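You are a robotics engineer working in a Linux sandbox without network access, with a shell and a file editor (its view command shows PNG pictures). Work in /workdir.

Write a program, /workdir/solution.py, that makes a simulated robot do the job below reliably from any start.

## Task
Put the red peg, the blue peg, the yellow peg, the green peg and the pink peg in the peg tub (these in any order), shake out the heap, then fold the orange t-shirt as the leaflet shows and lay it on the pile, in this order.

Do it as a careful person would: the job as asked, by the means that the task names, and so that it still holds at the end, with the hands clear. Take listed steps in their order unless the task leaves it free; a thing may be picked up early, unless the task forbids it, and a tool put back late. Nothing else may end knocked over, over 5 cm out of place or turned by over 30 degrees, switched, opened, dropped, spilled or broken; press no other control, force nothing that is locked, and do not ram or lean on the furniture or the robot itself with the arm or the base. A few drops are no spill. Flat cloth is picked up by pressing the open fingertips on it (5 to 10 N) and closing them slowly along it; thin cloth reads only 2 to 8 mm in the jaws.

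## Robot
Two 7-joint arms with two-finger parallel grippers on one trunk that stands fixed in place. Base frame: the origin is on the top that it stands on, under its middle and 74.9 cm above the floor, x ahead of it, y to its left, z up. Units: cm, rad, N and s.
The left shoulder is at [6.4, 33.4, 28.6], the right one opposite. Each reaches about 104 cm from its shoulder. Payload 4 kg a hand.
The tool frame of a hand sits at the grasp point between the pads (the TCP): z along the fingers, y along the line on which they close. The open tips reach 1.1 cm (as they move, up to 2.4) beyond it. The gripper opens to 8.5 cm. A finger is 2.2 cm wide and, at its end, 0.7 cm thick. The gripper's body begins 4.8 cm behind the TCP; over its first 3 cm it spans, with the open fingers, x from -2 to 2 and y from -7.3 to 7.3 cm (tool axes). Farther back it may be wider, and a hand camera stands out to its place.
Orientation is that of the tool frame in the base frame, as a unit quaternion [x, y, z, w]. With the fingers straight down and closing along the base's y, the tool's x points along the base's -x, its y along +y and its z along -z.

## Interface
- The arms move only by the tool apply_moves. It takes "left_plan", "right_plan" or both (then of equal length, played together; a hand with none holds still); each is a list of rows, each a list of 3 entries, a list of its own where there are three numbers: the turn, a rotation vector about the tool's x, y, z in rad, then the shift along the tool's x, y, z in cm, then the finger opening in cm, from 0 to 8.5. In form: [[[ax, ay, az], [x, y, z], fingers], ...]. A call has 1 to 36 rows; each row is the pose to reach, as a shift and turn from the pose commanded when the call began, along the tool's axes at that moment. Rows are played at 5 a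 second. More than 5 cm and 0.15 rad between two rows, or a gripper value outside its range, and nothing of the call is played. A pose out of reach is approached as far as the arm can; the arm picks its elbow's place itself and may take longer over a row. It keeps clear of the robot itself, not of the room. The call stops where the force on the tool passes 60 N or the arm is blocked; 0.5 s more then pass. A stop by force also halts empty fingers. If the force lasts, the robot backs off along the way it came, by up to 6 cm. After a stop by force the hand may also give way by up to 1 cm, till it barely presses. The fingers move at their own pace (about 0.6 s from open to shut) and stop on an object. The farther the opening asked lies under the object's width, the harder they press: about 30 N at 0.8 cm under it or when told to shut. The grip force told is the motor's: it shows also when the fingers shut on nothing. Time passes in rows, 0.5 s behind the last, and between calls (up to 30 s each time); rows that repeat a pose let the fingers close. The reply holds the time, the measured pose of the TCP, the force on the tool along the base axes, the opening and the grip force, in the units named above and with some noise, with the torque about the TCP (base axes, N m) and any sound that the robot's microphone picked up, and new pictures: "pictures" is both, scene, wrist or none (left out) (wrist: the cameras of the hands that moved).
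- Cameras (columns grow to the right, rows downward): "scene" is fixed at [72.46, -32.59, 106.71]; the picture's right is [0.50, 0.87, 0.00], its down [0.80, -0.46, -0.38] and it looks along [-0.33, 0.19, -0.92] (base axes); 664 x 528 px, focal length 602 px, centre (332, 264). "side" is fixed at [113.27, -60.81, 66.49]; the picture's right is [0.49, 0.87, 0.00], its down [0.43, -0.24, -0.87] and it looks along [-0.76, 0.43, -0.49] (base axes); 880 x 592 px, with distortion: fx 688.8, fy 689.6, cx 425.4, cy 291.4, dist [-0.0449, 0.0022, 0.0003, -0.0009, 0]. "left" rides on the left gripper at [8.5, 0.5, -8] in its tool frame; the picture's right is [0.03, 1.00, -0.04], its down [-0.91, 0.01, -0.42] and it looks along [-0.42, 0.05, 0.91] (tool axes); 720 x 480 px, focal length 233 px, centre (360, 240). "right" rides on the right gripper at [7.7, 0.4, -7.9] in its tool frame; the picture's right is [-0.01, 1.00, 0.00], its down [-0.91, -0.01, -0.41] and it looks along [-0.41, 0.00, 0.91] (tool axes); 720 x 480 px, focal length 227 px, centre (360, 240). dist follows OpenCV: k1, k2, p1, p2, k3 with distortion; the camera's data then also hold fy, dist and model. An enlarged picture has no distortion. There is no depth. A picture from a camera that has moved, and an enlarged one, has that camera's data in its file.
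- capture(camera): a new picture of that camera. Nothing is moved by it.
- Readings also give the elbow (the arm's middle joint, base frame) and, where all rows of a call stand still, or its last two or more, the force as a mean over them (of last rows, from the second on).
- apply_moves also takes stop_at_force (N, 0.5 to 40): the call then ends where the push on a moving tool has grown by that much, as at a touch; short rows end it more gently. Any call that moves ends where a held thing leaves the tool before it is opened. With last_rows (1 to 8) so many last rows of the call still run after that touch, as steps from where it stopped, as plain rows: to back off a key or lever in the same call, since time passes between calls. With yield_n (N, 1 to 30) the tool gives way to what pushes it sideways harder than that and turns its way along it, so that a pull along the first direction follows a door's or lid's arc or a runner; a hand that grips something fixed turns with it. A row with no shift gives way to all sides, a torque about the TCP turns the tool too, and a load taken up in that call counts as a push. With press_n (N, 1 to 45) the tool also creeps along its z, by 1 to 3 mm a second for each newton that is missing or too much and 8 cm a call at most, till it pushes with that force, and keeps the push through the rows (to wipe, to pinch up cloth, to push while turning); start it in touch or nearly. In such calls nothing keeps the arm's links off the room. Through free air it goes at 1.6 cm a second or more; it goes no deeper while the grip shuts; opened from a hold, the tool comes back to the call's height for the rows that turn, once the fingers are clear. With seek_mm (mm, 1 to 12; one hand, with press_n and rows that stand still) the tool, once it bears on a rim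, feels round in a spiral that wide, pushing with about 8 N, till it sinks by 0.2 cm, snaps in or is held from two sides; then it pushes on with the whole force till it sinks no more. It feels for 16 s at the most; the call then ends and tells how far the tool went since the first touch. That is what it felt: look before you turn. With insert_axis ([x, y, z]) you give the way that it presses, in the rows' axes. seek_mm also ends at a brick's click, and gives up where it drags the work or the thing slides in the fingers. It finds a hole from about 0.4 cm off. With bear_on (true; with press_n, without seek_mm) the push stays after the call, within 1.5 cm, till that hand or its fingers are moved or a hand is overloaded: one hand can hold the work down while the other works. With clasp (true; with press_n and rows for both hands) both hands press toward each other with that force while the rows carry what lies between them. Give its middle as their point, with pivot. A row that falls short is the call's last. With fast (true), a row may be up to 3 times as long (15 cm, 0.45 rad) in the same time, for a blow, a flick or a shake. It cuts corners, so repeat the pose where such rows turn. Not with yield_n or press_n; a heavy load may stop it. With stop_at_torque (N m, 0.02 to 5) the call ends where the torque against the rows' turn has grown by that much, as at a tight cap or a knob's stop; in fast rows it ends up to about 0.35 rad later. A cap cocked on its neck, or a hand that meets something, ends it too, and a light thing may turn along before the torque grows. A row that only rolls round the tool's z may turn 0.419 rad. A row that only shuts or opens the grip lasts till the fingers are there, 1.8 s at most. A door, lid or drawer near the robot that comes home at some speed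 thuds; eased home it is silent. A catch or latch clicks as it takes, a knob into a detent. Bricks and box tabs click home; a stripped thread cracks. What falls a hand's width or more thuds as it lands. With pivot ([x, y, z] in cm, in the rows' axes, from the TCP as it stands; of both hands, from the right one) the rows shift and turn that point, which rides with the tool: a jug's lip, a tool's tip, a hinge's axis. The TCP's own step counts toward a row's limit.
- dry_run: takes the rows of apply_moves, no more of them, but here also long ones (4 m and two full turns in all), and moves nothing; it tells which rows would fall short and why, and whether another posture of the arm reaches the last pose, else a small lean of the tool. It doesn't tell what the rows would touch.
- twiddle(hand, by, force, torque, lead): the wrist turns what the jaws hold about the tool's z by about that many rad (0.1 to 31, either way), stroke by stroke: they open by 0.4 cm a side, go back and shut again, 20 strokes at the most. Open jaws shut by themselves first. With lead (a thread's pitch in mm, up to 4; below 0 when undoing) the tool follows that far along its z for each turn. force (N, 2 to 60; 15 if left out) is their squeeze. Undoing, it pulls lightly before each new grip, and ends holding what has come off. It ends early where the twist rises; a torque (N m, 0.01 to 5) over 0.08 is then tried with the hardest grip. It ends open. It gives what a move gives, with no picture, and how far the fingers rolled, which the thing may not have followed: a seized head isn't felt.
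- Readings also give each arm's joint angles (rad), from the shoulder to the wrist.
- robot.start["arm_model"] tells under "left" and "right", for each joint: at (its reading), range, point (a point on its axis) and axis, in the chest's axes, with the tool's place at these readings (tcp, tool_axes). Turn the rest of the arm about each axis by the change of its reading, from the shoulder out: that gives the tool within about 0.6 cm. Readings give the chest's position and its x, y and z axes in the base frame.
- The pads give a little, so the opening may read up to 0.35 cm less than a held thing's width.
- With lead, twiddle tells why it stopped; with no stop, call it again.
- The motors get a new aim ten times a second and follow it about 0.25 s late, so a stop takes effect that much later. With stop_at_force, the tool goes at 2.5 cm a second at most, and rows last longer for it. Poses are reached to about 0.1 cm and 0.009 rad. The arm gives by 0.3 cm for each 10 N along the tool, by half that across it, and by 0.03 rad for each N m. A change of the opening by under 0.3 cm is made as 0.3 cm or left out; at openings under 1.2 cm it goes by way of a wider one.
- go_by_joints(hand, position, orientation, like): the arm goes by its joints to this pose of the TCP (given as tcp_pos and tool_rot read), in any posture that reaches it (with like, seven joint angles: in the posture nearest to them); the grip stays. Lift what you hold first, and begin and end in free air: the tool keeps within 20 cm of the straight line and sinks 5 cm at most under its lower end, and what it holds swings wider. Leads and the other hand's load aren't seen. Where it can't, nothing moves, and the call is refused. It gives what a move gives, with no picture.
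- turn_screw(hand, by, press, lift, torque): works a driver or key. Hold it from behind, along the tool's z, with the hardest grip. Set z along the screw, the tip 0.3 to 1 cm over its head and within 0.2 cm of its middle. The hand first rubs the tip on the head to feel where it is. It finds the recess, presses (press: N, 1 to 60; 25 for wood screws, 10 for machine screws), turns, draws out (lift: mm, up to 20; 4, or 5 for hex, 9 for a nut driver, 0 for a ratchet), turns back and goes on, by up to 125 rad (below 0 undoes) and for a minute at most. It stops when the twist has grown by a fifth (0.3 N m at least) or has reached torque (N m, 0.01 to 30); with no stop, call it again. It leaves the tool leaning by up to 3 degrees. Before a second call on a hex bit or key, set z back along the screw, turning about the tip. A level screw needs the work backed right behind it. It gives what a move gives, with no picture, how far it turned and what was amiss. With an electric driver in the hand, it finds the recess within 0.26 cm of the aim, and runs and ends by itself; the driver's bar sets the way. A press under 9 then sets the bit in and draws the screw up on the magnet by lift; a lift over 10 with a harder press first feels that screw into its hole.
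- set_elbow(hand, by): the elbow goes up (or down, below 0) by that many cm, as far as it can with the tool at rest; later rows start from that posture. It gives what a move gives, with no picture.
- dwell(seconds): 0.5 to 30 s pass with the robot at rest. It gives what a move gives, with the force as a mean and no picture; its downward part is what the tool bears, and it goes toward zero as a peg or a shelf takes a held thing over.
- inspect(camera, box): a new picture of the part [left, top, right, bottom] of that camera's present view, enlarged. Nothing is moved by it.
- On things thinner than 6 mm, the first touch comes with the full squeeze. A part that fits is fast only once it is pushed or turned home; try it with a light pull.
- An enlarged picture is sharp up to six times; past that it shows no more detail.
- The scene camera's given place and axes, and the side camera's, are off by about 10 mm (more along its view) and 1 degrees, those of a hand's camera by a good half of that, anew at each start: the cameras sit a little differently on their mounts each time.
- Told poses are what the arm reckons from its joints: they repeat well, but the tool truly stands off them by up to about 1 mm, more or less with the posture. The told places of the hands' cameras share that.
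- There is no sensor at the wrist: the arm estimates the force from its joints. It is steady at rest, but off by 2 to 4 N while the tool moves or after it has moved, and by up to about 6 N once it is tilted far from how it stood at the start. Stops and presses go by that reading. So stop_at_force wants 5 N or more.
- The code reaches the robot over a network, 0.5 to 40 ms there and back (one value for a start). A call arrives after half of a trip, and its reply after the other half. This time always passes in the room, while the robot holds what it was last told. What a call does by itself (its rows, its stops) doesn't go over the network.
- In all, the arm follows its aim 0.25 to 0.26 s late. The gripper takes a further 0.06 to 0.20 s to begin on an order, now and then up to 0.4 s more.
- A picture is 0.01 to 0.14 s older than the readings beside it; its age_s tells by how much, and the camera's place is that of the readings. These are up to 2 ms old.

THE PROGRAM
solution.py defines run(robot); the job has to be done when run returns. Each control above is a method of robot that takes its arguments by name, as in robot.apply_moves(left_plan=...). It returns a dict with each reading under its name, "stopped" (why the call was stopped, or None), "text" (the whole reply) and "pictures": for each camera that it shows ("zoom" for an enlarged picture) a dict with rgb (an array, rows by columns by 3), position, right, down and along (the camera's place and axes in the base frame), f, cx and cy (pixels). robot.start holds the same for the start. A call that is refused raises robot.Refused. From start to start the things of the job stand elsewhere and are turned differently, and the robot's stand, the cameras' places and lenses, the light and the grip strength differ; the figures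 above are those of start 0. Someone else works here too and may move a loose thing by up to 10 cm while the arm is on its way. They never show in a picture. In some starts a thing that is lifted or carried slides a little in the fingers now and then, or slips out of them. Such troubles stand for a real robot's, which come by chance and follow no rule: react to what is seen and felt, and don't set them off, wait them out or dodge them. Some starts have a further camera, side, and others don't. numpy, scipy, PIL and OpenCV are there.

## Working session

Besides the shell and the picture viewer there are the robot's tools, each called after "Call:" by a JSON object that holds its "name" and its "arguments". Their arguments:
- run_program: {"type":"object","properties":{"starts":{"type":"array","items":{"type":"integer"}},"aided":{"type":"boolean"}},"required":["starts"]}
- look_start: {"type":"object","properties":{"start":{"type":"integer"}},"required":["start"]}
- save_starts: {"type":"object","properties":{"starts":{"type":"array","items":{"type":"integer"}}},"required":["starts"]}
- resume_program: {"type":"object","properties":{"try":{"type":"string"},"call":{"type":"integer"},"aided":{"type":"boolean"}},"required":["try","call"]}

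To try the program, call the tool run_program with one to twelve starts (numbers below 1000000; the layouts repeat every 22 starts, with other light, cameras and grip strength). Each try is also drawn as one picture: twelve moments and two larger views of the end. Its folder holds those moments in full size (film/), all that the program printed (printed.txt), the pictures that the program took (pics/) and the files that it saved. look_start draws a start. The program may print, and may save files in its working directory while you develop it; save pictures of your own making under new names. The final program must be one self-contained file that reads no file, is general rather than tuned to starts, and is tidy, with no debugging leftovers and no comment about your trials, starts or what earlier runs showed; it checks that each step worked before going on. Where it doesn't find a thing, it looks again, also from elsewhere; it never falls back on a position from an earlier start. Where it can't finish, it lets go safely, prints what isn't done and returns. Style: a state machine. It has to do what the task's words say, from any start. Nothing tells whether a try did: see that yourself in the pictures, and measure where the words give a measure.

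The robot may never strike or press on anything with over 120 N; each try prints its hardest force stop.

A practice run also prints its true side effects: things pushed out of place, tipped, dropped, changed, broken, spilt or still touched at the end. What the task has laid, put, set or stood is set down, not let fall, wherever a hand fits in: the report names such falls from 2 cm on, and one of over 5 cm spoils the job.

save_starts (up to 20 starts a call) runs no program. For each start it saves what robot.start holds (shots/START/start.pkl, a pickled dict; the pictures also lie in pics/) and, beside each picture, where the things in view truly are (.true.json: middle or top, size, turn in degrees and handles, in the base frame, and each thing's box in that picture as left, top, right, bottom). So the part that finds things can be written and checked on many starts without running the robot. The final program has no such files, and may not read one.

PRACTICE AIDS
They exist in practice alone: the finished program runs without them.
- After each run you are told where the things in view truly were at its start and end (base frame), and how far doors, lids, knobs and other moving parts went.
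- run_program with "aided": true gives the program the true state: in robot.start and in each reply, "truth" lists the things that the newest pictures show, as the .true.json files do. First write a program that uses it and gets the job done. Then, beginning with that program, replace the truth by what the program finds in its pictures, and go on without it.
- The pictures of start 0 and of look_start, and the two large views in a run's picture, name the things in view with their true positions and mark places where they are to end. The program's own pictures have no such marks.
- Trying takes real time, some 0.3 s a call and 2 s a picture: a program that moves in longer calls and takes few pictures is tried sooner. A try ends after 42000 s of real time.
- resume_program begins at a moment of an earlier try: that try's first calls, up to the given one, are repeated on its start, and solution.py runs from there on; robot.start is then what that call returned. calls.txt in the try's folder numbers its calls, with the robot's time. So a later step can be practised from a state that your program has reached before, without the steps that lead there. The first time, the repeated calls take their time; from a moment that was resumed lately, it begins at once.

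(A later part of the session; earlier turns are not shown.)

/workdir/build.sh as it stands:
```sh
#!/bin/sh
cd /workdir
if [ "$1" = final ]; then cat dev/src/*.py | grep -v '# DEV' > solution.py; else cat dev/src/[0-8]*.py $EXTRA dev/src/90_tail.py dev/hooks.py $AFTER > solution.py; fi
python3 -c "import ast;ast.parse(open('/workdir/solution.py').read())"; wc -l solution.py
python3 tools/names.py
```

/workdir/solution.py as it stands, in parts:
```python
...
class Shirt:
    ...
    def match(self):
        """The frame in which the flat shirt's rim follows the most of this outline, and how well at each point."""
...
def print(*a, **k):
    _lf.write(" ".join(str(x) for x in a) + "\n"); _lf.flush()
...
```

```bash
cd /workdir && ./build.sh final && wc solution.py && grep -n 'DEV\|truth\|open(\|print(' solution.py; cat dev/src/00_head.py dev/src/10_arms.py | head -c 29000
```

```text
2365 solution.py
undefined spot pt 679
  2365  15267 130927 solution.py
1688:                print(f"{state.__name__}: {trouble}")
1692:            print("Not done: " + "; ".join(self.undone))
"""Put the pegs in their tub, shake out the orange t-shirt, fold it and lay it on the pile.

Lengths are in cm and angles in rad, in the robot's base frame. Job, at the end of the
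file, is the state machine; Arms plans and plays its moves; Room and Shirt hold what the
pictures show.
"""
import itertools
import math
from contextlib import contextmanager
from dataclasses import dataclass, field, replace
from functools import partial

import cv2
import numpy as np
from scipy import ndimage
from scipy.optimize import least_squares
from scipy.spatial import cKDTree
from scipy.spatial.transform import Rotation

HANDS = ("left", "right")
SIDE = {"left": 1, "right": -1}
OTHER = {"left": "right", "right": "left"}
UP = np.array([0.0, 0.0, 1.0])
deg = math.radians


class Trouble(Exception):
    """A step did not go as planned."""


def norm(v):
    return np.linalg.norm(v, axis=-1)


def unit(v):
    v = np.asarray(v, float)
    return v / np.maximum(norm(v), 1e-9)[..., None]


def along(angle):
    return np.stack([np.cos(angle), np.sin(angle)], -1)


def angle_of(v):
    v = np.asarray(v, float)
    return np.arctan2(v[..., 1], v[..., 0])


def across(v):
    """The level direction a quarter turn to the left of v."""
    v = np.asarray(v, float)
    return np.stack([-v[..., 1], v[..., 0]], -1)


def wrap(angle, period=2 * math.pi):
    return (angle + period / 2) % period - period / 2


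def over(value, limit=0.0):
    return np.maximum(value - limit, 0.0)


def xyz(xy, z):
    xy = np.asarray(xy, float)[..., :2]
    return np.concatenate([xy, np.broadcast_to(z, xy.shape[:-1])[..., None]], -1)


@dataclass
class Frame:
    """A place on the table with a direction; local points are (ahead, to the left)."""
    origin: np.ndarray
    angle: float

    @property
    def ahead(self):
        return along(self.angle)

    @property
    def left(self):
        return across(self.ahead)

    def world(self, local):
        return self.origin + np.asarray(local, float) @ np.array([self.ahead, self.left])

    def local(self, world):
        return (np.asarray(world, float) - self.origin) @ np.array([self.ahead, self.left]).T

    def seen(self, other):
        """Another frame in local terms."""
        return Frame(self.local(other.origin), wrap(other.angle - self.angle))

    def placed(self, local):
        """The frame that a local one stands for."""
        return Frame(self.world(local.origin), self.angle + local.angle)

    def near(self, other, distance=1.5, turn=deg(5)):
        return norm(self.origin - other.origin) < distance and abs(wrap(self.angle - other.angle)) < turn

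    def corners(self, size):
        return self.world(np.array([[1, 1], [1, -1], [-1, -1], [-1, 1]]) * np.asarray(size) / 2)


# ---------------------------------------------------------------- the arms

SHOULDER = {hand: np.array([6.0, 33.0 * SIDE[hand], 28.6]) for hand in HANDS}
REST = {hand: np.array([42.0, 44.0 * SIDE[hand], 36.0]) for hand in HANDS}
UPPER_ARM, FOREARM, WRIST_TO_TCP = 42.1, 31.4, 31.0
UNDOABLE = 30.0

# The longest step and turn of a row; the last of these needs fast rows.
GENTLE, STEADY, BRISK = (2.5, 0.12), (4.2, 0.13), (9.0, 0.3)

# How far each ball of the hand and of the arm may stand off its place, as the arm picks its elbow's place itself.
SWAY = np.array([0, 0, 0, 0.5, 1.0] + [0] * 8 + [1.5, 2.5, 3.2, 3.5, 3.2, 2.5, 1.5])


def hand_balls(grip):
    """Balls (x, y, z, radius) that enclose the hand, in its tool frame; the first five lie on its axis."""
    finger, knuckle = grip / 2 + 0.4, 3.0 + grip / 4
    return np.array([(0, 0, -3, 1.5), (0, 0, -11, 4.5), (0, 0, -17, 4.2), (0, 0, -24, 4.5), (0, 0, -31, 5.2),
                     (0, finger, -1, 1.0), (0, -finger, -1, 1.0), (0, knuckle, -5.5, 2.3), (0, -knuckle, -5.5, 2.3),
                     (8.5, 0, -8.5, 2.6), (-3.9, 0, -11, 2.3), (6, 2.3, -17.5, 3), (6, -2.3, -17.5, 3)], float)


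def tip_offset(axes, grip):
    """From the TCP to the point between the fingertips that is level with their lowest edge."""
    beyond = np.sqrt(5.715 ** 2 - (np.asarray(grip) / 2 - 0.55) ** 2) - 3.27
    lower = np.abs(axes[..., 2, 1]) * (0.6 + np.asarray(grip) / 2)
    return axes[..., 2] * beyond[..., None] - axes[..., 0] * np.clip(5 * axes[..., 2:, 0], -1, 1) - lower[..., None] * UP


def tool_axes(heading, lean):
    """The camera's side faces `heading`; then the fingertips swing out from straight down by `lean`."""
    turn = Rotation.from_rotvec(xyz(-across(lean), 0.0)) * Rotation.from_rotvec(np.asarray(heading)[..., None] * UP)
    return turn.as_matrix() * [1, -1, -1]


def tool_of(poses):
    """The TCP and tool axes of poses, which are (fingertip x, y, z, heading, lean x, lean y, grip)."""
    axes = tool_axes(poses[..., 3], poses[..., 4:6])
    return poses[..., :3] - tip_offset(axes, poses[..., 6]), axes


def azimuth(hand, point):
    return angle_of(np.asarray(point)[..., :2] - SHOULDER[hand][:2])


def raised_elbow(hand, wrist):
    """The centre of the circle that the elbow can swing round, and the elbow at its highest."""
    span = np.clip(norm(wrist - SHOULDER[hand]), 12.0, UPPER_ARM + FOREARM - 0.05)[..., None]
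    line = unit(wrist - SHOULDER[hand])
    foot = (UPPER_ARM ** 2 - FOREARM ** 2 + span ** 2) / (2 * span)
    centre = SHOULDER[hand] + foot * line
    return centre, centre + np.sqrt(UPPER_ARM ** 2 - foot ** 2) * unit(UP - line * line[..., 2:])


def strain(hand, points):
    """A quick measure of how awkward places are for a hand's fingertips."""
    radius = norm(points[..., :2] - SHOULDER[hand][:2])
    upright, leaning = (np.sqrt(over(72.0 ** 2 - (points[..., 2] + 33.4 * math.cos(lean) - 28.6) ** 2))
                        + 33.4 * math.sin(lean) for lean in (deg(10), deg(60)))
    far = 2.0 * (over(radius, upright) / (leaning - upright)) ** 2 + 3.0 * over(radius, leaning - 1)
    near = (over(28.0, radius) / 8) ** 3 + (over(17.0, norm(points[..., :2])) / 4) ** 2
    return far + near + over(15.0, norm(points[..., :2] - SHOULDER[OTHER[hand]][:2]))


def pair_strain(left, right):
    """The same for both hands, with the cost of arms that come close or cross."""
    gaps = []
    for hand, own, other in (("left", left, right), ("right", right, left)):
        arm, offset = own[..., :2] - SHOULDER[hand][:2], other[..., :2] - SHOULDER[hand][:2]
        beside = -SIDE[hand] * (across(unit(arm)) * offset).sum(-1)
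        gaps.append(np.where((unit(arm) * offset).sum(-1) < norm(arm), beside, norm(offset - arm)))
    return strain("left", left) + strain("right", right) + (over(11.0, np.minimum(*gaps)) / 7) ** 2


@dataclass
class Way:
    """A point of a path for the fingertips; the planner picks how the hand is turned there."""
    at: np.ndarray
    grip: float = 0.0
    jaws: float = None          # if given, the jaws close level, along this direction
    slack: float = 0.0          # or up to this far off it
    tilt: float = deg(50)       # and the hand tilts about that line by no more than this
    cant: float = 0.0           # how far the jaws may be out of level
    pitch: float = 0.0          # the tilt about the jaws' line from which `tilt` counts
    scoop: np.ndarray = 0.0     # the lean from which `cant` counts
    lean: np.ndarray = None     # if given, the lean that would be best
    beside: tuple = None        # if given, the frame, size and height of a thing that stands close by
    turn: float = 0.0           # how far what is held has turned since the last point
    rigid: float = 0.0          # how much it matters that the hand neither twists nor pitches against what it holds
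    sees: np.ndarray = None     # if given, `at` is a place for the camera, which has to see these points


class Stances:
    """Poses of a hand, with the room they need and their cost; with `most`, only so many of the cheapest."""

    def __init__(self, hand, poses, cost, room, most=None):
        tcp, axes = tool_of(poses)
        shoulder, wrist = SHOULDER[hand], tcp - WRIST_TO_TCP * axes[..., 2]
        elbow = raised_elbow(hand, wrist)[1]
        on_hand = hand_balls(poses[:, 6].max())
        on_arm = [wrist + f * (elbow - wrist) for f in (0.25, 0.5, 0.75, 1.0)]
        sunk = raised_elbow(hand, wrist + unit(wrist - shoulder))[1]
        on_arm += [sunk + f * (shoulder - sunk) for f in (0.2, 0.4, 0.6)]
        balls = np.concatenate([tcp[:, None] + on_hand[:, :3] @ axes.transpose(0, 2, 1), np.stack(on_arm, 1)], 1)
        self.radii = np.array([*on_hand[:, 3], 4.6, 4.6, 4.8, 6.0, 5.0, 5.0, 5.0])
        cost = cost + self._joint_cost(shoulder, elbow, wrist, axes) + 0.5 * norm(poses[:, 4:6])
        keep = cost < cost.min() + (25 if most else np.inf)
        cost, poses, balls = cost[keep], poses[keep], balls[keep]
        bulky = self.radii > 2
        columns = np.min([np.hypot(norm(balls[:, :13, :2] - s[:2]), over(balls[:, :13, 2], 33.0)) - 2.5 * (s is not shoulder)
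                          for s in SHOULDER.values()], 0) - np.where(balls[:, :13, 2] > 20, 6.0, 4.6)
        spare = room.distance(balls) - self.radii
        cost += 3.0 * over(1.5, spare)[:, bulky].sum(1) + 0.3 * over(4.0, spare[:, bulky].min(1))
        cost += 1.2 * over(5.5, spare[:, 13:].min(1)) + 3.0 * np.clip(3.5 - spare[:, 17:].min(1), 0.0, 3.0)
        cost += 6.0 * over(self.radii + 0.5, balls[..., 2] - room.table)[:, bulky].sum(1)
        cost += 3.0 * over(self.radii[:13] + 1.5, columns).sum(1)
        keep = np.argsort(cost)[:most] if most else slice(None)
        self.poses, self.cost, self.balls = poses[keep], cost[keep], balls[keep]

    @staticmethod
    def _joint_cost(shoulder, elbow, wrist, axes):
        span, forearm = norm(wrist - shoulder), unit(wrist - elbow)
        outward = unit(xyz(wrist - shoulder, 0.0))
        pitch = np.arcsin((unit(elbow - shoulder) * outward).sum(-1))
        hinge = np.cross(forearm, axes[..., 2])
        bend = np.arccos(np.clip((forearm * axes[..., 2]).sum(-1), -1, 1))
        droop = np.arcsin(np.clip((hinge * np.cross(UP, outward)).sum(-1), -1, 1))
        roll = np.arccos(np.clip(-(unit(hinge) * axes[..., 1]).sum(-1), -1, 1))
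        return (12 * over(span, 72.0) + 0.05 * over(span, 62.0) + 12 * over(26.0, span) + 1.5 * over(deg(10), pitch)
                + 40 * over(bend, deg(110)) + 20 * over(deg(18), droop) + 20 * over(roll, deg(145)) + 0.04 * roll ** 2)

    def gaps_to(self, other, choice, slim):
        """The gaps to one pose of the other arm; a slim arm has nothing standing off its axis."""
        use = np.r_[0:5, 13:20] if slim else np.arange(20)
        balls, radii = other.balls[choice, use], (other.radii + SWAY)[use]
        flat = self.balls.reshape(-1, 3)
        apart = np.sqrt(over((flat ** 2).sum(1)[:, None] + (balls ** 2).sum(1) - 2 * flat @ balls.T))
        return ((apart - radii).min(1).reshape(len(self.poses), -1) - self.radii - SWAY).min(1)

    def gaps(self, other):
        """The gaps to the other arm, pose by pose."""
        apart = norm(self.balls[:, :, None] - other.balls[:, None])
        return (apart - (self.radii + SWAY)[:, None] - other.radii - SWAY).min((1, 2))


class Arms:
    """Plans and plays the moves of both arms."""

    def __init__(self, robot, room):
        self.robot, self.room, self.now = robot, room, robot.start
        self.grip = {hand: min(8.5, self.opening(hand)) for hand in HANDS}
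        self.meetings = 0
        self.pressing = {}      # the commanded axes of hands that give under a press
        self.mount = {}
        for hand in HANDS:
            picture = robot.start["pictures"].get(hand) or robot.capture(camera=hand)["pictures"][hand]
            tcp, axes = self.tool(hand)
            self.mount[hand] = ((picture["position"] - tcp) @ axes,
                                np.array([picture["right"], picture["down"], picture["along"]]) @ axes,
                                np.array([picture["cx"], picture["cy"]]) / picture["f"])

    def tool(self, hand):
        return np.array(self.now[hand + "_tcp_pos"]), Rotation.from_quat(self.now[hand + "_tool_rot"]).as_matrix()

    def pose(self, hand):
        tcp, axes = self.tool(hand)
        tip = tcp + tip_offset(axes, self.grip[hand])
        lean = unit(axes[:2, 2]) * math.acos(min(1.0, -axes[2, 2]))
        upright = Rotation.from_rotvec(xyz(across(lean), 0.0)).apply(axes[:, 0])
        heading = azimuth(hand, tip) + wrap(angle_of(upright) - azimuth(hand, tip))
        return np.array([*tip, heading, *lean, self.grip[hand]])

    def tip(self, hand):
        return self.pose(hand)[:3]

    def opening(self, hand):
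        return float(self.now[hand + "_opening"])

    def force(self, hand):
        return np.array(self.now[hand + "_wrist_force"])

    def call(self, control, **arguments):
        try:
            reply = getattr(self.robot, control)(**arguments)
        except self.robot.Refused as refusal:
            raise Trouble(f"{control} was refused: {refusal}") from refusal
        if "left_tcp_pos" in reply:
            self.now = reply
        if control in ("apply_moves", "go_by_joints"):
            self.pressing = {}
        return reply

    # ---- planning

    def nearness(self, gap):
        """The cost of a gap between the arms; it grows each time that they have been in each other's way."""
        return 6.0 * over(1.2, gap) + (0.25 + 0.5 * min(self.meetings, 3)) * over(4.5, gap)

    def stances(self, hand, way):
        facing = azimuth(hand, way.at)
        if way.jaws is None:
            turn, out, side = (np.radians(a).ravel() for a in np.meshgrid(
                np.arange(-150, 151, 15), (-45, -30, -15, 0, 12, 24, 36, 48, 60, 70), (-32, -14, 0, 14, 32)))
            heading = round(facing / deg(15)) * deg(15) + turn
            lean, cost = out[:, None] * along(facing) + side[:, None] * across(along(facing)), 0 * turn
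        else:
            off, flip, out, side = (a.ravel() for a in np.meshgrid(
                np.linspace(-way.slack, way.slack, 1 + 2 * math.ceil(way.slack / deg(15) - 0.01)), (-1, 0, 1),
                np.linspace(-way.tilt, way.tilt, 1 + 2 * math.ceil(way.tilt / deg(7))),
                np.linspace(-way.cant, way.cant, 1 + 2 * math.ceil(way.cant / deg(8)))))
            heading = facing + wrap(way.jaws + math.pi / 2 + off - facing, math.pi) + flip * math.pi
            lean = (way.pitch + out[:, None]) * along(heading) + side[:, None] * across(along(heading)) + way.scoop
            cost = 4 * off ** 2 + 99 * (np.abs(heading - facing) > deg(165))
            cost += out ** 2 + 20 * side ** 2 if way.lean is None else 0
        if way.lean is not None:
            cost += 2.5 * norm(lean - way.lean) ** 2
        if way.beside:
            (frame, size, top), axes, balls = way.beside, tool_axes(heading, lean), hand_balls(way.grip)
            points = way.at + balls[:, :3] @ axes.transpose(0, 2, 1) - tip_offset(axes, way.grip)[:, None]
            outside = xyz(np.abs(frame.local(points[..., :2])) - np.divide(size, 2), points[..., 2] - way.at[2] - top)
            cost += 4 * over(balls[:, 3], norm(over(outside))).sum(1) + 0.4 * over(norm(points[:, 4] - SHOULDER[hand]), 69.0)
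        tips = np.tile(np.asarray(way.at, float), (len(heading), 1))
        if way.sees is not None:
            shifts = np.repeat([-24.0, -16.0, -8.0, 0.0, 10.0], len(heading))
            heading, lean = np.tile(heading, 5), np.tile(lean, (5, 1))
            tips, cost = self._viewpoints(hand, way, way.at + shifts[:, None] * xyz(along(facing), 0.0), heading, lean)
            cost += 0.1 * np.abs(shifts)
        keep = cost < cost.min() + 12
        poses = np.column_stack([tips, heading, lean, np.full(len(tips), way.grip)])
        return Stances(hand, poses[keep], cost[keep], self.room, 450)

    def _viewpoints(self, hand, way, cameras, heading, lean):
        """The fingertips' places for these places of the camera, and the cost of what it would miss."""
        offset, camera_axes, half_field = self.mount[hand]
        axes = tool_axes(heading, lean)
        rays = unit(way.sees - cameras[:, None]) @ axes
        seen = rays @ camera_axes.T
        outside = over(np.abs(np.arctan2(seen[..., :2], seen[..., 2:])), np.arctan(half_field) - 0.05).sum(-1)
        covered = over(np.arctan2(-rays[..., 0], rays[..., 2]), math.atan2(offset[0] - 1.8, 2.5 - offset[2]))
        return cameras - axes @ offset + tip_offset(axes, way.grip), 25 * (outside + covered).max(1)

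    def plan(self, ways, from_here=True):
        """The cheapest poses through each hand's ways, and the cost of the worst point and of the whole.

        For a way that is None, the hand stays as it stands now.
        """
        count = len(next(iter(ways.values())))
        stances, steps = {}, {}
        for hand in HANDS if from_here else ways:
            path = [None] * from_here + ways.get(hand, [None] * count)
            still = Stances(hand, self.pose(hand)[None], 0.0, self.room)
            still.cost[:] = 0
            known = {key: self.stances(hand, way) if way else still for key, way in {id(way): way for way in path}.items()}
            stances[hand] = [known[id(way)] for way in path]
            steps[hand] = [self._step_cost(a.poses, b.poses, *((way.turn, way.rigid) if a is not b and way else ()))
                           for a, b, way in zip(stances[hand], stances[hand][1:], path[1:])]
        extra = {hand: [0.0] * len(stances[hand]) for hand in stances}
        chosen = {hand: self._cheapest(stances[hand], steps[hand], extra[hand]) for hand in stances}
        for slim, hand in itertools.product((True, False), HANDS) if len(stances) == 2 else ():
            extra[hand] = [self.nearness(own.gaps_to(other, choice, slim)) for own, other, choice
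                           in zip(stances[hand], stances[OTHER[hand]], chosen[OTHER[hand]][0])]
            chosen[hand] = self._cheapest(stances[hand], steps[hand], extra[hand])
        worst = max((stance.cost + more)[choice] for hand in stances for stance, more, choice
                    in list(zip(stances[hand], extra[hand], chosen[hand][0]))[-count:])
        poses = {hand: np.array([s.poses[c] for s, c in zip(stances[hand], chosen[hand][0])])[-count:] for hand in ways}
        return poses, worst, sum(total for _, total in chosen.values())

    @staticmethod
    def _step_cost(before, after, turn=0.0, rigid=0.0):
        before, after = before.astype(np.float32), after.astype(np.float32)
        twist = np.abs(after[None, :, 3] - before[:, None, 3] - np.float32(turn))
        swing = np.hypot(after[None, :, 4] - before[:, None, 4], after[None, :, 5] - before[:, None, 5])
        stiff = 1.5 if max(before[0, 6], after[0, 6]) < 2 else 0.15
        short = 1 + 20 * math.exp(-norm(after[0, :3] - before[0, :3]) / 3)
        first, second = ((poses[:, 4:6] * along(poses[:, 3])).sum(1) for poses in (before, after))
        wrench = twist + np.abs(second - first[:, None])
        return short * (stiff * twist + 0.3 * swing) + 0.2 * twist ** 2 + 0.6 * swing ** 2 + rigid * wrench

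    @staticmethod
    def _cheapest(stances, steps, extra):
        total, back = stances[0].cost + extra[0], []
        for stance, step, more in zip(stances[1:], steps, extra[1:]):
            through = total[:, None].astype(np.float32) + step
            back.append(through.argmin(0))
            total = through.min(0) + stance.cost + more
        choices = [int(total.argmin())]
        for pointers in reversed(back):
            choices.insert(0, int(pointers[choices[0]]))
        return choices, float(total.min())

    def cost(self, ways):
        return self.plan(ways, from_here=False)[2]

    def route(self, ways, then):
        """Poses through the ways from which those in `then` can follow, the cost of the worst point, and the arms' least gap.

        More points are put in where the straight way between two poses is worse than either.
        """
        more = max(map(len, then.values()), default=0)
        for _ in range(3):
            count = len(next(iter(ways.values())))
            poses, worst, _ = self.plan({hand: path + then.get(hand, path[-1:] * more) for hand, path in ways.items()})
            paths = {hand: np.vstack([self.pose(hand), *poses.get(hand, [self.pose(hand)] * count)[:count]]) for hand in HANDS}
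            left, right = (Stances(hand, np.linspace(path[:-1], path[1:], 7).reshape(-1, 7), 0.0, self.room)
                           for hand, path in paths.items())
            gaps = left.gaps(right)
            cost = (np.maximum(left.cost, right.cost) + self.nearness(gaps)).reshape(7, count)
            excess = cost.max(0) - np.maximum(cost[0], cost[-1])
            if excess.max() < 2:
                break
            ways = {hand: list(path) for hand, path in ways.items()}
            for k, (hand, path) in itertools.product(np.flatnonzero(excess >= 2)[::-1], ways.items()):
                way = path[k] and replace(path[k], turn=path[k].turn / 2)
                path[k:k + 1] = [way and Way(paths[hand][k:k + 2, :3].mean(0), way.grip, turn=way.turn, rigid=way.rigid), way]
        return {hand: paths[hand][1:] for hand in ways}, max(worst, excess.max()), gaps.min()

    # ---- moving

    def play(self, poses, pace=STEADY, hold=0, **options):
        """Go through the poses; returns whether a touch that was asked for ended the move."""
        paths = {hand: [self.pose(hand)] for hand in poses}
        for goals in zip(*poses.values()):
            stretches = [(path[-1], goal) for path, goal in zip(paths.values(), goals)]
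            landing = pace[0] > 5 and any(goal[2] < min(start[2] - 1, self.room.table + 10) for start, goal in stretches)
            rows = next((n for n in range(1, 60) if all(self._within(hand, np.linspace(*stretch, n + 1), STEADY if landing else pace)
                                                        for hand, stretch in zip(paths, stretches))), 60)
            for path, stretch in zip(paths.values(), stretches):
                path.extend(np.linspace(*stretch, rows + 1)[1:])
        paths = {hand: np.array(path[1:] + path[-1:] * hold) for hand, path in paths.items()}
        if pace[0] > 5:
            options["fast"] = True
        done, setbacks = 0, 0
        while done < len(next(iter(paths.values()))):
            part = {hand: path[done:done + 36] for hand, path in paths.items()}
            gives = bool(self.pressing) or "press_n" in options
            reply = self.call("apply_moves", pictures="none", **options,
                              **{hand + "_plan": self._rows(hand, path) for hand, path in part.items()})
            self.grip.update({hand: float(path[-1, 6]) for hand, path in part.items()})
            slipped = "left the tool" in (reply["stopped"] or "")
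            if reply["stopped"] and not slipped:
                if "stop_at_force" in options:
                    return True
                raise Trouble(f"a move was stopped: {reply['stopped']}")
            if "fast" in options and not slipped and self._misses(part)[-1] > 0.6:
                self.call("dwell", seconds=0.5)
            misses = self._misses(part)
            if not slipped and (misses[-1] < 1.5 or gives):
                self.pressing = {hand: tool_of(path[-1])[1] for hand, path in part.items() if "press_n" in options}
                done += 36
                continue
            if slipped and any(self.opening(hand) < self.grip[hand] + 0.08 for hand in part if self.grip[hand] < 2):
                raise Trouble("what was held left the fingers")
            blocked = max(norm(self.force(hand)) for hand in part) > 12
            if blocked or setbacks > 2 or not (slipped or any([self.raise_elbow(hand) for hand in part])):
                self.meetings += "other arm" in reply["text"]
                raise Trouble("a move fell short")
            done, setbacks = done + int(misses.argmin()), setbacks + 1
        return False

    def _misses(self, paths):
        """How far the hands are from each row of their paths."""
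        return np.max([norm((path - self.pose(hand))[:, :6] * [1, 1, 1, 0, 5, 5]) for hand, path in paths.items()], 0)

    @staticmethod
    def _within(hand, path, pace):
        """Whether these rows keep to a pace, and ask no more of the shoulder and the elbow than they can follow."""
        tcp, axes = tool_of(path)
        turns = Rotation.from_matrix(axes[:-1].transpose(0, 2, 1) @ axes[1:]).magnitude()
        wrist = tcp - WRIST_TO_TCP * axes[..., 2]
        forearm = unit(wrist - raised_elbow(hand, wrist)[1])
        return (norm(np.diff(path[:, :3], axis=0)).max() <= pace[0] and norm(np.diff(tcp, axis=0)).max() <= pace[0] + 0.6
                and turns.max() <= pace[1] and norm(np.diff(forearm, axis=0)).max() <= max(0.16, pace[1] - 0.14)
                and np.abs(wrap(np.diff(azimuth(hand, wrist)))).max() <= 0.24)

    def _rows(self, hand, path):
        origin, start = self.tool(hand)
        start = self.pressing.get(hand, start)
        tcp, axes = tool_of(path)
        turns, shifts = Rotation.from_matrix(start.T @ axes).as_rotvec(), (tcp - origin) @ start
        return [[t.tolist(), s.tolist(), float(g)] for t, s, g in zip(turns, shifts, np.clip(path[:, 6], 0, 8.5))]

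    def nudge(self, shifts, grip=None, **options):
        """Shift hands from where they are, through one offset or several, without turning them."""
        poses = {}
        for hand, offsets in shifts.items():
            poses[hand] = self.pose(hand) + np.pad(np.atleast_2d(offsets).astype(float), ((0, 0), (0, 4)))
            poses[hand][:, 6] = self.grip[hand] if grip is None else grip
        return self.play(poses, **options)

    def go(self, ways, then=None, **options):
        """Go through the ways, in poses from which the ways in `then` can follow."""
        return self.follow(*self.route(ways, then or {})[:2], **options)

    def follow(self, poses, worst, **options):
        if worst > UNDOABLE:
            raise Trouble("the arms can't get there")
        return self.play(poses, **options)

    def travel(self, goals, clearance, then=None, detour=True):
        """Take the hands over everything to their goals: at once, in turn, or by way of their rests if they would meet.

        A hand without a goal goes to its rest.
        """
        rests = {hand: Way(REST[hand], max(self.grip[hand], 3.0)) for hand in HANDS if norm(self.tip(hand) - REST[hand]) > 2}
        detour, goals = detour and len(goals) == 2 and rests, {**rests, **goals}
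        if not goals:
            return
        count = 1 + math.ceil(max(norm((goal.at - self.tip(hand))[:2]) for hand, goal in goals.items()) / 16)
        arcs = {hand: self._arc(hand, goal, clearance, count) for hand, goal in goals.items()}
        poses, worst, gap = self.route(arcs, then or {})
        for first in HANDS if len(goals) == 2 and worst > 3 else ():
            ahead, behind = arcs[first], arcs[OTHER[first]]
            in_turn = self.route({first: ahead + ahead[-1:] * len(behind), OTHER[first]: [None] * len(ahead) + behind}, then or {})
            if in_turn[1] + self.nearness(in_turn[2]) < worst + self.nearness(gap) - 1.5:
                poses, worst, gap = in_turn
        if detour and (gap < 0.5 or worst > UNDOABLE):
            self.travel({}, 16.0)
            return self.travel(goals, clearance, then, False)
        self.follow(poses, worst, pace=BRISK)
        for hand in goals:
            self.raise_elbow(hand)
            wound = abs(self.now[hand + "_joint angles"][0] + SIDE[hand] * azimuth(hand, self.tip(hand))) > 1.7
            if wound and self.tip(hand)[2] > self.room.table + 8:
                self.unwind(hand, self.pose(hand)[:6])

    def _arc(self, hand, goal, clearance, count):
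        """Ways round the shoulder to a goal, each high enough for the stretches before and after it."""
        end = goal.at if goal.sees is None else self.stances(hand, goal).poses[0, :3]
        ends = [(azimuth(hand, p), max(20.0, norm(p[:2] - SHOULDER[hand][:2])), p[2]) for p in (self.tip(hand), end)]
        fine = np.linspace(*ends, 8 * count - 7)
        track = SHOULDER[hand][:2] + along(fine[:, 0]) * fine[:, 1:2]
        return [Way(xyz(track[k], max(fine[k, 2], self.room.highest(track[max(k - 8, 0):k + 9], 5.0) + 6.0,
                                      self.room.table + clearance)), goal.grip) for k in range(0, len(fine), 8)] + [goal]

    def rise(self, height):
        """Open both hands and take them up to at least that height, and toward the middle of their reach."""
        shifts = {}
        for hand in HANDS:
            tip = self.tip(hand)
            climb, radius = over(height, tip[2]), norm(tip[:2] - SHOULDER[hand][:2])
            back = xyz(along(azimuth(hand, tip)), 0.0) * np.clip(48 - radius, -0.8 * climb, 0.4 * climb)
            shifts[hand] = [min(climb, 5.0) * UP + 0.1 * back, climb * UP + back]
        self.nudge(shifts, grip=4.0)

    def part(self):
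        """Take each hand a little up and, where there is room, away from the other arm."""
        poses = {}
       
```

```bash
cd /workdir && cat dev/src/00_head.py dev/src/10_arms.py | tail -c +29001; cat dev/src/22_eyes.py dev/src/30_shirt.py dev/src/35_layout.py
```

```text
 for hand in HANDS:
            outward = SIDE[hand] * across(along(azimuth(hand, self.tip(hand))))
            choices = self.pose(hand) + [[*(step * outward), 3, 0, 0, 0, 0] for step in (6, 3, 0)]
            poses[hand] = Stances(hand, choices, np.arange(3.0), self.room, 1).poses
        self.play(poses)

    def swivel(self, hand):
        """How far the elbow has drifted from its highest place."""
        tcp, axes = self.tool(hand)
        return norm(raised_elbow(hand, tcp - WRIST_TO_TCP * axes[:, 2])[1] - self.now[hand + "_elbow"])

    def raise_elbow(self, hand):
        """Raise an elbow that has drifted, the sooner the nearer the arm is to things; returns whether it had."""
        upper_arm = np.linspace(self.now[hand + "_elbow"], SHOULDER[hand], 6)[:4]
        drifted = self.swivel(hand) > np.interp(self.room.distance(upper_arm).min(), (11.0, 16.0), (5.0, 8.5))
        if drifted:
            self.call("set_elbow", hand=hand, by=20)
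        return drifted

    def unwind(self, hand, pose):
        """Go by the joints to a pose high over the table, elbow up and wrist unwound."""
        tcp, axes = tool_of(np.array([*pose, self.grip[hand]]))
        self.call("go_by_joints", hand=hand, position=tcp.tolist(), orientation=Rotation.from_matrix(axes).as_quat().tolist(),
                  like=[float(-SIDE[hand] * azimuth(hand, tcp)), 0.4, 0.0, 1.5, 0.0, 1.2, 0.0])


class Eyes:
    """The hand cameras, with what their own pictures tell of how they sit on their brackets."""

    def __init__(self, arms):
        self.arms = arms
        self.tint = dict.fromkeys(HANDS, np.zeros(3))
        self.glare = dict.fromkeys(HANDS, 0.0)
        self.error = np.zeros((2, 6))
        self.last_used = None

    def take(self, hand):
        self.last_used = hand
        picture = self.arms.call("capture", camera=hand)["pictures"][hand]
        return View(picture, hand).balanced(self.tint[hand]).corrected(self.error)

    def enlarge(self, view, points):
        """A sharper picture of the part of a view that shows the four points."""
        pixels, size = view.pixels(points), view.rgb.shape[1::-1]
        low, high = np.clip(pixels.min(0) - 8, 0, size), np.clip(pixels.max(0) + 8, 0, size)
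        reply = self.arms.call("inspect", camera=view.hand, box=[int(v) for v in (*low, *high)])
        return View(reply["pictures"]["zoom"], view.hand).corrected(self.error).balanced_like(view, points)

    def balance(self, views):
        """Find the table's colour for each camera: the greenest of those that cover much of the space before the robot."""
        space, edges = xyz(np.stack(np.mgrid[0:100, -45:50], -1), 0.0), np.arange(-0.6, 0.3, 0.01)
        for hand in HANDS:
            own = [view for view in views if view.hand == hand]
            tones = np.concatenate([view.sample(space, raw=True).reshape(-1, 3) for view in own])
            tones = tones[(tones[:, 2] > 4.1) & (tones[:, 2] < math.log(256))]
            counts = ndimage.gaussian_filter(np.histogram2d(tones[:, 0], tones[:, 1], [edges, edges])[0], 1.5)
            peaks = np.argwhere((counts == ndimage.maximum_filter(counts, 7)) & (counts >= 0.3 * counts.max()))
            self.tint[hand] = np.array([*edges[peaks[0]] + 0.005, 5.2])
            brightness = np.median([view.balanced(self.tint[hand]).tint[2] for view in own])
            self.glare[hand] = over(brightness, math.log(215))

    def calibrate(self, views):
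        """Shift and turn each camera on its bracket till the rays to marks seen in two views meet."""
        marks = [view.marks() for view in views]
        pairs = [(i, j, *marks[i][0][best.queryIdx], *marks[j][0][best.trainIdx])
                 for i, j in itertools.combinations(range(len(views)), 2) if min(len(marks[i][0]), len(marks[j][0])) > 2
                 for best, second in cv2.BFMatcher().knnMatch(marks[i][1], marks[j][1], k=2)
                 if best.distance < 0.8 * second.distance]

        def misses(error, pairs):
            for view in views:
                view.corrected(error.reshape(2, 6))
            places, axes = np.array([v.position for v in views]), np.array([v.axes for v in views])
            i, j = pairs[:, :2].astype(int).T
            a, b = np.einsum("ni,nij->nj", pairs[:, 2:5], axes[i]), np.einsum("ni,nij->nj", pairs[:, 5:], axes[j])
            base, normal = places[j] - places[i], np.cross(a, b)
            depths = np.stack([(np.cross(base, ray) * normal).sum(1) for ray in (b, a)], 1) / (norm(normal)[:, None] ** 2 + 1e-9)
            sound = (depths.min(1) > 18) & (depths.max(1) < 250) & (norm(normal) > 0.1)
            return views[0].focal * (base * unit(normal)).sum(1) / (norm(depths) + 1e-9), sound

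        def residuals(error, scale):
            miss = misses(error, pairs)[0]
            return np.r_[np.sign(miss) * np.sqrt(np.log1p((miss / scale) ** 2)), error / 0.6]

        pairs = np.reshape(pairs, (-1, 8))
        miss, sound = misses(self.error, pairs)
        pairs = pairs[sound & (np.abs(miss) < 12)]
        for scale in (3.0, 1.0, 0.4) if len(pairs) > 60 else ():
            self.error = least_squares(residuals, self.error.ravel(), args=(scale,)).x.reshape(2, 6)
        for view in views:
            view.corrected(self.error)


# ---------------------------------------------------------------- the shirt

# The flat shirt in its own frame: from the middle of the hem toward the collar, and to the left.
HEM, ARMPIT, LOWER_CUFF, CUFF, SHOULDER_TIP, NECK = (
    np.array(p) for p in ((0, 15.6), (25.3, 15.6), (24.2, 18.3), (33.3, 23.0), (37.8, 15.4), (41.8, 5.4)))
MIRROR = np.array([1.0, -1.0])
HALF_OUTLINE = np.array([HEM, ARMPIT, LOWER_CUFF, CUFF, SHOULDER_TIP, (39.8, 9.0), NECK, (40.3, 2.0)])
OUTLINE = np.concatenate([HALF_OUTLINE, HALF_OUTLINE[::-1] * MIRROR])
BODY = np.array([HEM, SHOULDER_TIP, SHOULDER_TIP * MIRROR, HEM * MIRROR])
DIAGONAL = 51.0


def walk(polygon, step):
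    """Points at even steps round a polygon, and the way inward from each."""
    closed = np.r_[polygon, polygon[:1]]
    gone = np.r_[0, np.cumsum(norm(np.diff(closed, axis=0)))]
    points = np.stack([np.interp(np.arange(0, gone[-1], step), gone, c) for c in closed.T], -1)
    forward = unit(np.roll(points, -1, 0) - np.roll(points, 1, 0))
    return points, across(forward) * np.sign((across(points) * forward).sum())


RIM, RIM_INWARD = walk(OUTLINE, 1.0)
RIM_HEM = RIM[:, 0] < 0.1
RIM_STITCHED = RIM_HEM | (np.abs(RIM[:, 1]) > LOWER_CUFF[1]) & (RIM[:, 0] < CUFF[0])


@dataclass
class Spot:
    """A place to pinch the cloth, and the way into the cloth from there."""
    at: np.ndarray
    inward: np.ndarray
    opening: float = 4.2
    slack: float = deg(90)
    thickness: float = 0.0      # how high the pressed cloth holds the fingers
    scoop: float = 0.0          # how far the hand leans for the outer finger to get under a thick edge
    least: float = 0.0          # how thick the pinch has to be to hold all layers

    @property
    def bite(self):
        """Where the fingers meet."""
        return self.at + 0.3 * self.opening * self.inward


class Shirt:
    """The shirt as it lies in one view."""

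    def __init__(self, view, room, grid, height=0.5):
        self.grid = grid
        self.tones = view.sample(xyz(grid.xy, room.table + height))
        allowed = room.grid.at((room.heights <= FULL_PILE_TOP) & (room.inland > -0.5), grid.xy)
        if room.leaflet:
            allowed &= ~grid.box(room.leaflet, np.subtract(LEAFLET, 3))
        eye, above = view.position[:2], view.position[2] - room.table
        maybe_floor = room.grid.at(room.inland < 0.5, eye + (grid.xy - eye) * above / (above - height))
        orange = grid.opened(orange_cells(grid, redness(self.tones) * allowed * (1 - 0.21 * maybe_floor)), 0.3)
        parts = grid.blobs(grid.closed(orange, 0.5), 60)
        self.found = bool(parts)
        if self.found:
            redder, bluer, lighter = cv2.split(self.tones - np.nanmedian(self.tones[parts[0]], 0))
            yellow = (redder < -0.15) & (bluer < -0.12) & (lighter > 0.2) & (self.tones[..., 1] < -0.18)
            self.sun = yellow & allowed & grid.closed(parts[0], 4.0)
            self.mask = ndimage.binary_fill_holes(grid.blobs(grid.closed(parts[0] | self.sun, 0.5), 60)[0])
            self.points, self.face_up = grid.xy[self.mask], grid.area(self.sun) > 3
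            self.centre, self.area = self.points.mean(0), grid.area(self.mask)
            edge = cv2.findContours(self.mask.astype(np.uint8), cv2.RETR_EXTERNAL, cv2.CHAIN_APPROX_NONE)[0][0]
            self.outline = grid.place(edge[:, 0, ::-1])

    def stitching(self, points, inward):
        """How clearly a line of stitches runs beside the outline at each of its points, from 0 to 1."""
        depths, beside = np.arange(0.5, 2.5, 0.1), np.arange(-1.5, 1.6, 0.25)
        patch = points[:, None, None] + depths[:, None, None] * inward[:, None, None] + beside[:, None] * across(inward)[:, None, None]
        light = ndimage.uniform_filter1d(np.nan_to_num(self.grid.at(self.tones[..., 2], patch)).mean(2), 3, 0, mode="wrap")
        groove = np.minimum(light[:, :-8], light[:, 8:]) - light[:, 4:-4]
        return np.clip((groove.max(1) - 0.025) / 0.035, 0, 1) * (np.ptp(light, axis=1) < 0.22)

    def match(self):
        """The frame in which the flat shirt's rim follows the most of this outline, and how well at each point."""
        points, inward = walk(ndimage.gaussian_filter1d(self.outline, 3, 0, mode="wrap"), 1.0)
        stitched, grid = self.stitching(points, inward), Grid(Frame(self.centre, 0.0), (90, 90), 0.5)
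        nearest = cKDTree(points).query(grid.xy)[1]
        angle = (angle_of(inward[::3])[:, None] - angle_of(RIM_INWARD)).ravel()

        def turned(local):
            return local[..., :1] * along(angle)[:, None] + local[..., 1:] * across(along(angle))[:, None]

        origin = np.repeat(points[::3], len(RIM), 0) - turned(np.tile(RIM, (len(points[::3]), 1))[:, None])[:, 0]
        for spread, count in ((1.5, 300), (1.2, 100), (1.0, 30), (0.9, 10), (0.9, 1)):
            arm = turned(RIM)
            near = grid.at(nearest, origin[:, None] + arm)
            gap = points[near] - origin[:, None] - arm
            follows = np.exp(-0.5 * (norm(gap) / spread) ** 2) * over((inward[near] * turned(RIM_INWARD)).sum(-1)) ** 4
            astray = norm(origin + 21 * along(angle) - self.centre)
            score = (follows * np.where(RIM_STITCHED, 0.5 + 1.5 * stitched[near], 1 - 0.6 * stitched[near])).sum(1) - astray
            best = np.argsort(-score)[:count]
            normal, weight = inward[near[best]], follows[best]
            slopes = np.dstack([normal, (across(arm[best]) * normal).sum(-1)])
            step = np.linalg.solve(np.einsum("hn,hni,hnj->hij", weight, slopes, slopes) + np.eye(3),
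                                   np.einsum("hn,hni->hi", weight * (gap[best] * normal).sum(-1), slopes)[..., None])[..., 0]
            origin, angle = origin[best] + step[:, :2], angle[best] + step[:, 2]
        return Frame(origin[0], float(angle[0])), weight[0]

    def spot(self, point, inset=1.6):
        """A pinch a little way in from a point of the outline."""
        inward = unit(self.points[norm(self.points - point) < 5].mean(0) - point)
        return Spot(point + inset * inward, inward)

    def farthest(self, point):
        return self.outline[np.argmax(norm(self.outline - point))]

    def nearest(self, point):
        return self.outline[np.argmin(norm(self.outline - point))]

    def collar(self, frame):
        """The two tips of the collar, in the shirt's frame."""
        local = frame.local(self.outline)
        return np.array([local[np.argmax(local[:, 0] - 0.05 * (local[:, 1] - side * NECK[1]) ** 2)] for side in (1, -1)])

    def neckline(self, frame):
        """The same for the folded shirt, where they are the ends of the widest hollow ahead."""
        hull = cv2.convexHull(frame.local(self.outline).astype(np.float32))[:, 0].astype(float)
        widest = np.argmax(hull[:, 1] - np.roll(hull[:, 1], 1))
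        return hull[[widest, widest - 1]]

    def sleeves(self, frame):
        """How far the shorter sleeve stands out from the body."""
        local = frame.local(self.outline)
        left = local[local[:, 0] > LOWER_CUFF[0], 1]
        return min(left.max(initial=0.0), -left.min(initial=0.0)) - ARMPIT[1]

    def covers(self, frame, ahead, left):
        """The share of a stretch of a frame that lies under the cloth."""
        return self.grid.at(self.mask, frame.world(list(itertools.product(range(*ahead), range(*left))))).mean()

    def outermost(self, direction):
        return self.outline[np.argmax(self.outline @ direction)]

    def corners(self, frame, angle):
        """The outermost points at that angle to the left and to the right of a frame's direction."""
        return np.array([self.outermost(along(frame.angle + side * angle)) for side in (1, -1)])

    def edge(self, start, direction):
        """Where the cloth ends on the way from a point within it."""
        ray = start + np.arange(0, 40, 0.1)[:, None] * direction
        return ray[np.argmin(self.grid.at(self.mask, ray))]

    def rear_corner(self, frame, side):
        """The point of the edge behind a frame that lies a finger's width in from its left (1) or right (-1) end."""
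        rear = frame.local(self.edge(frame.origin, -frame.ahead))[0]
        half = side * frame.local(self.edge(frame.world((rear + 3.5, 0)), side * frame.left))[1]
        return self.edge(frame.world((rear + 3.5, side * np.clip(half - 1.7, 5.8, 7.6))), -frame.ahead)

    def rectangle(self, angle):
        """The rectangle that follows the straight parts of the outline, pointing about that way, and its size."""
        frame = Frame(self.centre, angle + wrap(self.grid.rectangle(self.mask)[0].angle - angle, math.pi / 2))
        for _ in range(2):
            spans = np.linspace(-0.33, 0.33, 9)[:, None] * np.ptp(frame.local(self.outline), axis=0)
            left, right = (frame.local([self.edge(frame.world((v, 0)), s * frame.left) for v in spans[:, 0]]) for s in (1, -1))
            top, bottom = (frame.local([self.edge(frame.world((0, u)), s * frame.ahead) for u in spans[:, 1]]) for s in (1, -1))
            high, low = np.array([top[:, 0].max(), left[:, 1].mean()]), np.array([bottom[:, 0].mean(), right[:, 1].mean()])
            frame = Frame(frame.world((high + low) / 2), frame.angle + np.polyfit(*(left + right).T, 1)[0])
        return frame, high - low

    def sticks_out(self, frame, size):
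        """How far the cloth stands out beyond a rectangle."""
        return (np.abs(frame.local(self.outline)) - size / 2).max()


class Places:
    """Many frames on the table, so that the costs of all can be worked out at once."""

    def __init__(self, origin, angle):
        self.origin, self.angle = np.reshape(origin, (-1, 2)), np.ravel(angle)
        self.ahead = along(self.angle)

    @classmethod
    def roomy(cls, room, outline):
        """The frames within reach in which cloth of this outline has the most room."""
        xy = room.grid.xy[::2, ::2][((room.clear > 0) & (room.inland > 0))[::2, ::2]]
        xy = xy[(xy[:, 0] > 0) & (norm(xy) < 96)]
        every = cls(np.repeat(xy, 36, 0), np.tile(np.radians(np.arange(0, 360, 10)), len(xy)))
        cost = every.crowding(room, outline) + sum(every.one_hand(point) for point in outline[::len(outline) // 4])
        best = np.argsort(cost)[:4000]
        return cls(every.origin[best], every.angle[best])

    def at(self, local, height=0.0):
        return xyz(self.origin + local[0] * self.ahead + local[1] * across(self.ahead), height)

    def crowding(self, room, outline, borne=None):
        """The cost of too little room for an outline, of which the table has to bear all but the cuffs, or just its middle."""
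        borne = np.array(borne or (np.inf, 19.0 if outline is OUTLINE else np.inf))
        things = 0.2 * over(3.0, room.clear) ** 2 + 2.0 * over(1.5, room.clear) + 0.03 * over(7.0, room.clear) + 0.4 * room.floor
        edge = 0.2 * over(2.5, room.inland) ** 2 + 0.03 * over(7.0, room.inland)
        rim = walk(outline, 5.0)[0]
        return sum(room.grid.at(things, self.at(p)) + room.grid.at(edge, self.at(np.clip(p, -borne, borne)))
                   for p in [*rim, *(rim[::3] + rim.mean(0)) / 2, rim.mean(0)])

    def gap(self, size, points):
        """How far a rectangle in each frame stays from all of these points."""
        offsets = np.reshape(points, (-1, 1, 2)) - self.origin
        local = np.stack([(offsets * axis).sum(-1) for axis in (self.ahead, across(self.ahead))], -1)
        return norm(over(np.abs(local), np.divide(size, 2))).min(0, initial=99.0)

    def one_hand(self, *points):
        return np.min([sum(strain(hand, self.at(p)) for p in points) for hand in HANDS], 0)

    def two_hands(self, local, side, height=0.0):
        """The strain with the left hand at a local point, mirrored if `side` is -1, and the right one opposite."""
        return pair_strain(self.at((local[0], side * local[1]), height), self.at((local[0], -side * local[1]), height))

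    def frame(self, k):
        return Frame(self.origin[k], float(self.angle[k]))

    def best(self, cost):
        return float(np.min(cost)), self.frame(np.argmin(cost))

    def few(self, cost, count):
        """The best frames that differ from each other, with their costs."""
        cost = np.array(cost, float)
        for _ in range(count):
            least, frame = self.best(cost)
            yield least, frame
            cost[norm(self.origin - frame.origin) / 7 + np.abs(wrap(self.angle - frame.angle)) / deg(28) < 1] += 1000


FOLDED, CARRY = (22.3, 18.0), 6.8
ANOTHER_LAY, CRAMPED = 3.0, 12.0


class Layout:
    """Where the shirt is best folded, and where the pile should stand while the shirt is laid on it.

    A side of 1 means that the left hand works on the left of the frame in question.
    """

    def __init__(self, room, pile):
        self.room, self.pile = room, pile
        self.stands = self.pile_stands(30)
        places = Places.roomy(room, OUTLINE)
        cost = self.folding(places) + places.crowding(room, OUTLINE)
        self.benches = {side: places.best(cost + places.two_hands(HEM, side) + places.two_hands((42, 14), side, 44))
                        for side in (1, -1)}
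        self.cost, bench = min(self.benches.values(), key=lambda bench: bench[0])
        self.middle = bench.world((20, 0))

    def pile_stands(self, count, avoid=()):
        """Good places to slide the pile to without meeting certain points, with their cost and the hands' side there."""
        stands, sliding = self.pile.stands(avoid)
        laying = {side: sum(stands.two_hands((v, CARRY), side, z) for v, z in ((14, 30), (-9, 6))) for side in (1, -1)}
        return [(cost, stand, side) for side in laying for cost, stand in stands.few(sliding + 2 * laying[side], count)]

    def in_the_way(self, stand, points):
        """How far the pile would run into these points (the last axis but one) on its way to a stand."""
        pile = self.room.pile
        frames = (stand, Frame((stand.origin + pile.origin) / 2, (stand.angle + pile.angle) / 2))
        depth = np.max([(np.add(PILE_BOARD, 5) / 2 - np.abs(f.local(points))).min(-1).max(-1) for f in frames], 0)
        return over(depth) * (not stand.near(pile))

    def folding(self, places, outline=OUTLINE):
        """The cost of folding the shirt in these frames and of taking it to the pile from there."""
        cost = places.crowding(self.room, outline)
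        for point, mirror in itertools.product((HEM, SHOULDER_TIP), (1, MIRROR)):
            cost += 0.5 * places.one_hand(point * mirror, (point[0], 0))
        cost += sum(0.3 * over(5.0, self.room.grid.at(self.room.clear, places.at((45, left)))) ** 2 for left in (CARRY, -CARRY))
        cost += 2 * np.min([places.two_hands((1, 6), s) + places.two_hands((36, 6), s) for s in (1, -1)], 0)
        packet = np.stack([places.at(p)[:, :2] for p in itertools.product((18, 30, 42), (-10, 0, 10))], 1)
        lifting = {side: 2 * places.two_hands((20, CARRY), -side) for side in (1, -1)}
        return cost + np.min([more + lifting[side] + 2 * self.in_the_way(stand, packet)
                              + 1.5 * np.abs(wrap(stand.angle + math.pi - places.angle)) for more, stand, side in self.stands], 0)

    def moving_on(self, places):
        """The cost of taking the shirt by its hem from these frames to a better one, and of folding it there."""
        return ANOTHER_LAY + np.min([places.two_hands(HEM, side) + cost for side, (cost, _) in self.benches.items()], 0)

    def spreading(self, places):
        return np.minimum(self.folding(places), self.moving_on(places))
```

```bash
cd /workdir && cat > /tmp/e.py <<'EOF'
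import sys; sys.path.insert(0,'tools'); from ed import F
with F('50') as f:
    f.rep('''            except Trouble as trouble:
''','''            except (Trouble, *UNREADABLE) as trouble:
''')
    f.rep('''FOLDINGS = 4
''','''FOLDINGS = 4
UNREADABLE = (ValueError, IndexError, cv2.error)        # raised where a picture lacks what is to be measured in it
''')
EOF
python3 /tmp/e.py; cat build.sh; ./build.sh final; tail -8 solution.py; python3 - <<'EOF'
import re
s=open('/workdir/solution.py').read()
L=s.split('\n')
for i,l in enumerate(L):
    if re.match(r'(def|class|@dataclass|# ------)',l) and not L[i-1].startswith('@') and (L[i-1] or L[i-2] or not L[i-3]): print('blank',i+1,l)
print(max(map(len,L)), sum(len(l)>130 for l in L))
EOF
python3 -c "import sys; sys.path.insert(0,'/workdir'); import solution"; cp -r dev/src bak/src41
```

```text
#!/bin/sh
cd /workdir
if [ "$1" = final ]; then cat dev/src/*.py | grep -v '# DEV' > solution.py; else cat dev/src/[0-8]*.py $EXTRA dev/src/90_tail.py dev/hooks.py $AFTER > solution.py; fi
python3 -c "import ast;ast.parse(open('/workdir/solution.py').read())"; wc -l solution.py
python3 tools/names.py
2366 solution.py
undefined spot pt 679
                return self.fallback
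        elif not tray.is_home(3.5):
            self.undone.append(step)
        self.visits[step], self.fallback = 0, then
        return then

def run(robot):
    Job(robot).run()
blank 578 class Grid:
blank 1351 # ---------------------------------------------------------------- handling cloth
blank 1353 def uncrossed(angle):
blank 2365 def run(robot):
135 8
```

```bash
cd /workdir && cat > tools/blank.py <<'EOF'
import re
s=open('/workdir/solution.py').read()
s=re.sub(r'\n+(?=(def |class |@dataclass|# -{20}))','\n\n\n',s)
s=re.sub(r'(@dataclass)\n+','\\1\n',s)
s=re.sub(r'(\n# -{20}[^\n]*)\n+','\\1\n\n',s)
open('/workdir/solution.py','w').write(s)
EOF
sed -i "s/grep -v '# DEV' > solution.py;/grep -v '# DEV' > solution.py; python3 tools\/blank.py;/" build.sh; ./build.sh final; tail -5 solution.py; sed -n '1346,1356p' solution.py; python3 -c "import sys; sys.path.insert(0,'/workdir'); import solution"; cp solution.py bak/final41.py
```

```text
2368 solution.py
undefined spot pt 679
        return then


def run(robot):
    Job(robot).run()
        return ANOTHER_LAY + np.min([places.two_hands(HEM, side) + cost for side, (cost, _) in self.benches.items()], 0)

    def spreading(self, places):
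        return np.minimum(self.folding(places), self.moving_on(places))


# ---------------------------------------------------------------- handling cloth

def uncrossed(angle):
    """The direction from the right hand to the left one, counted so that the arms don't cross on the way to another."""
    return math.pi / 2 + wrap(angle - math.pi / 2)
```

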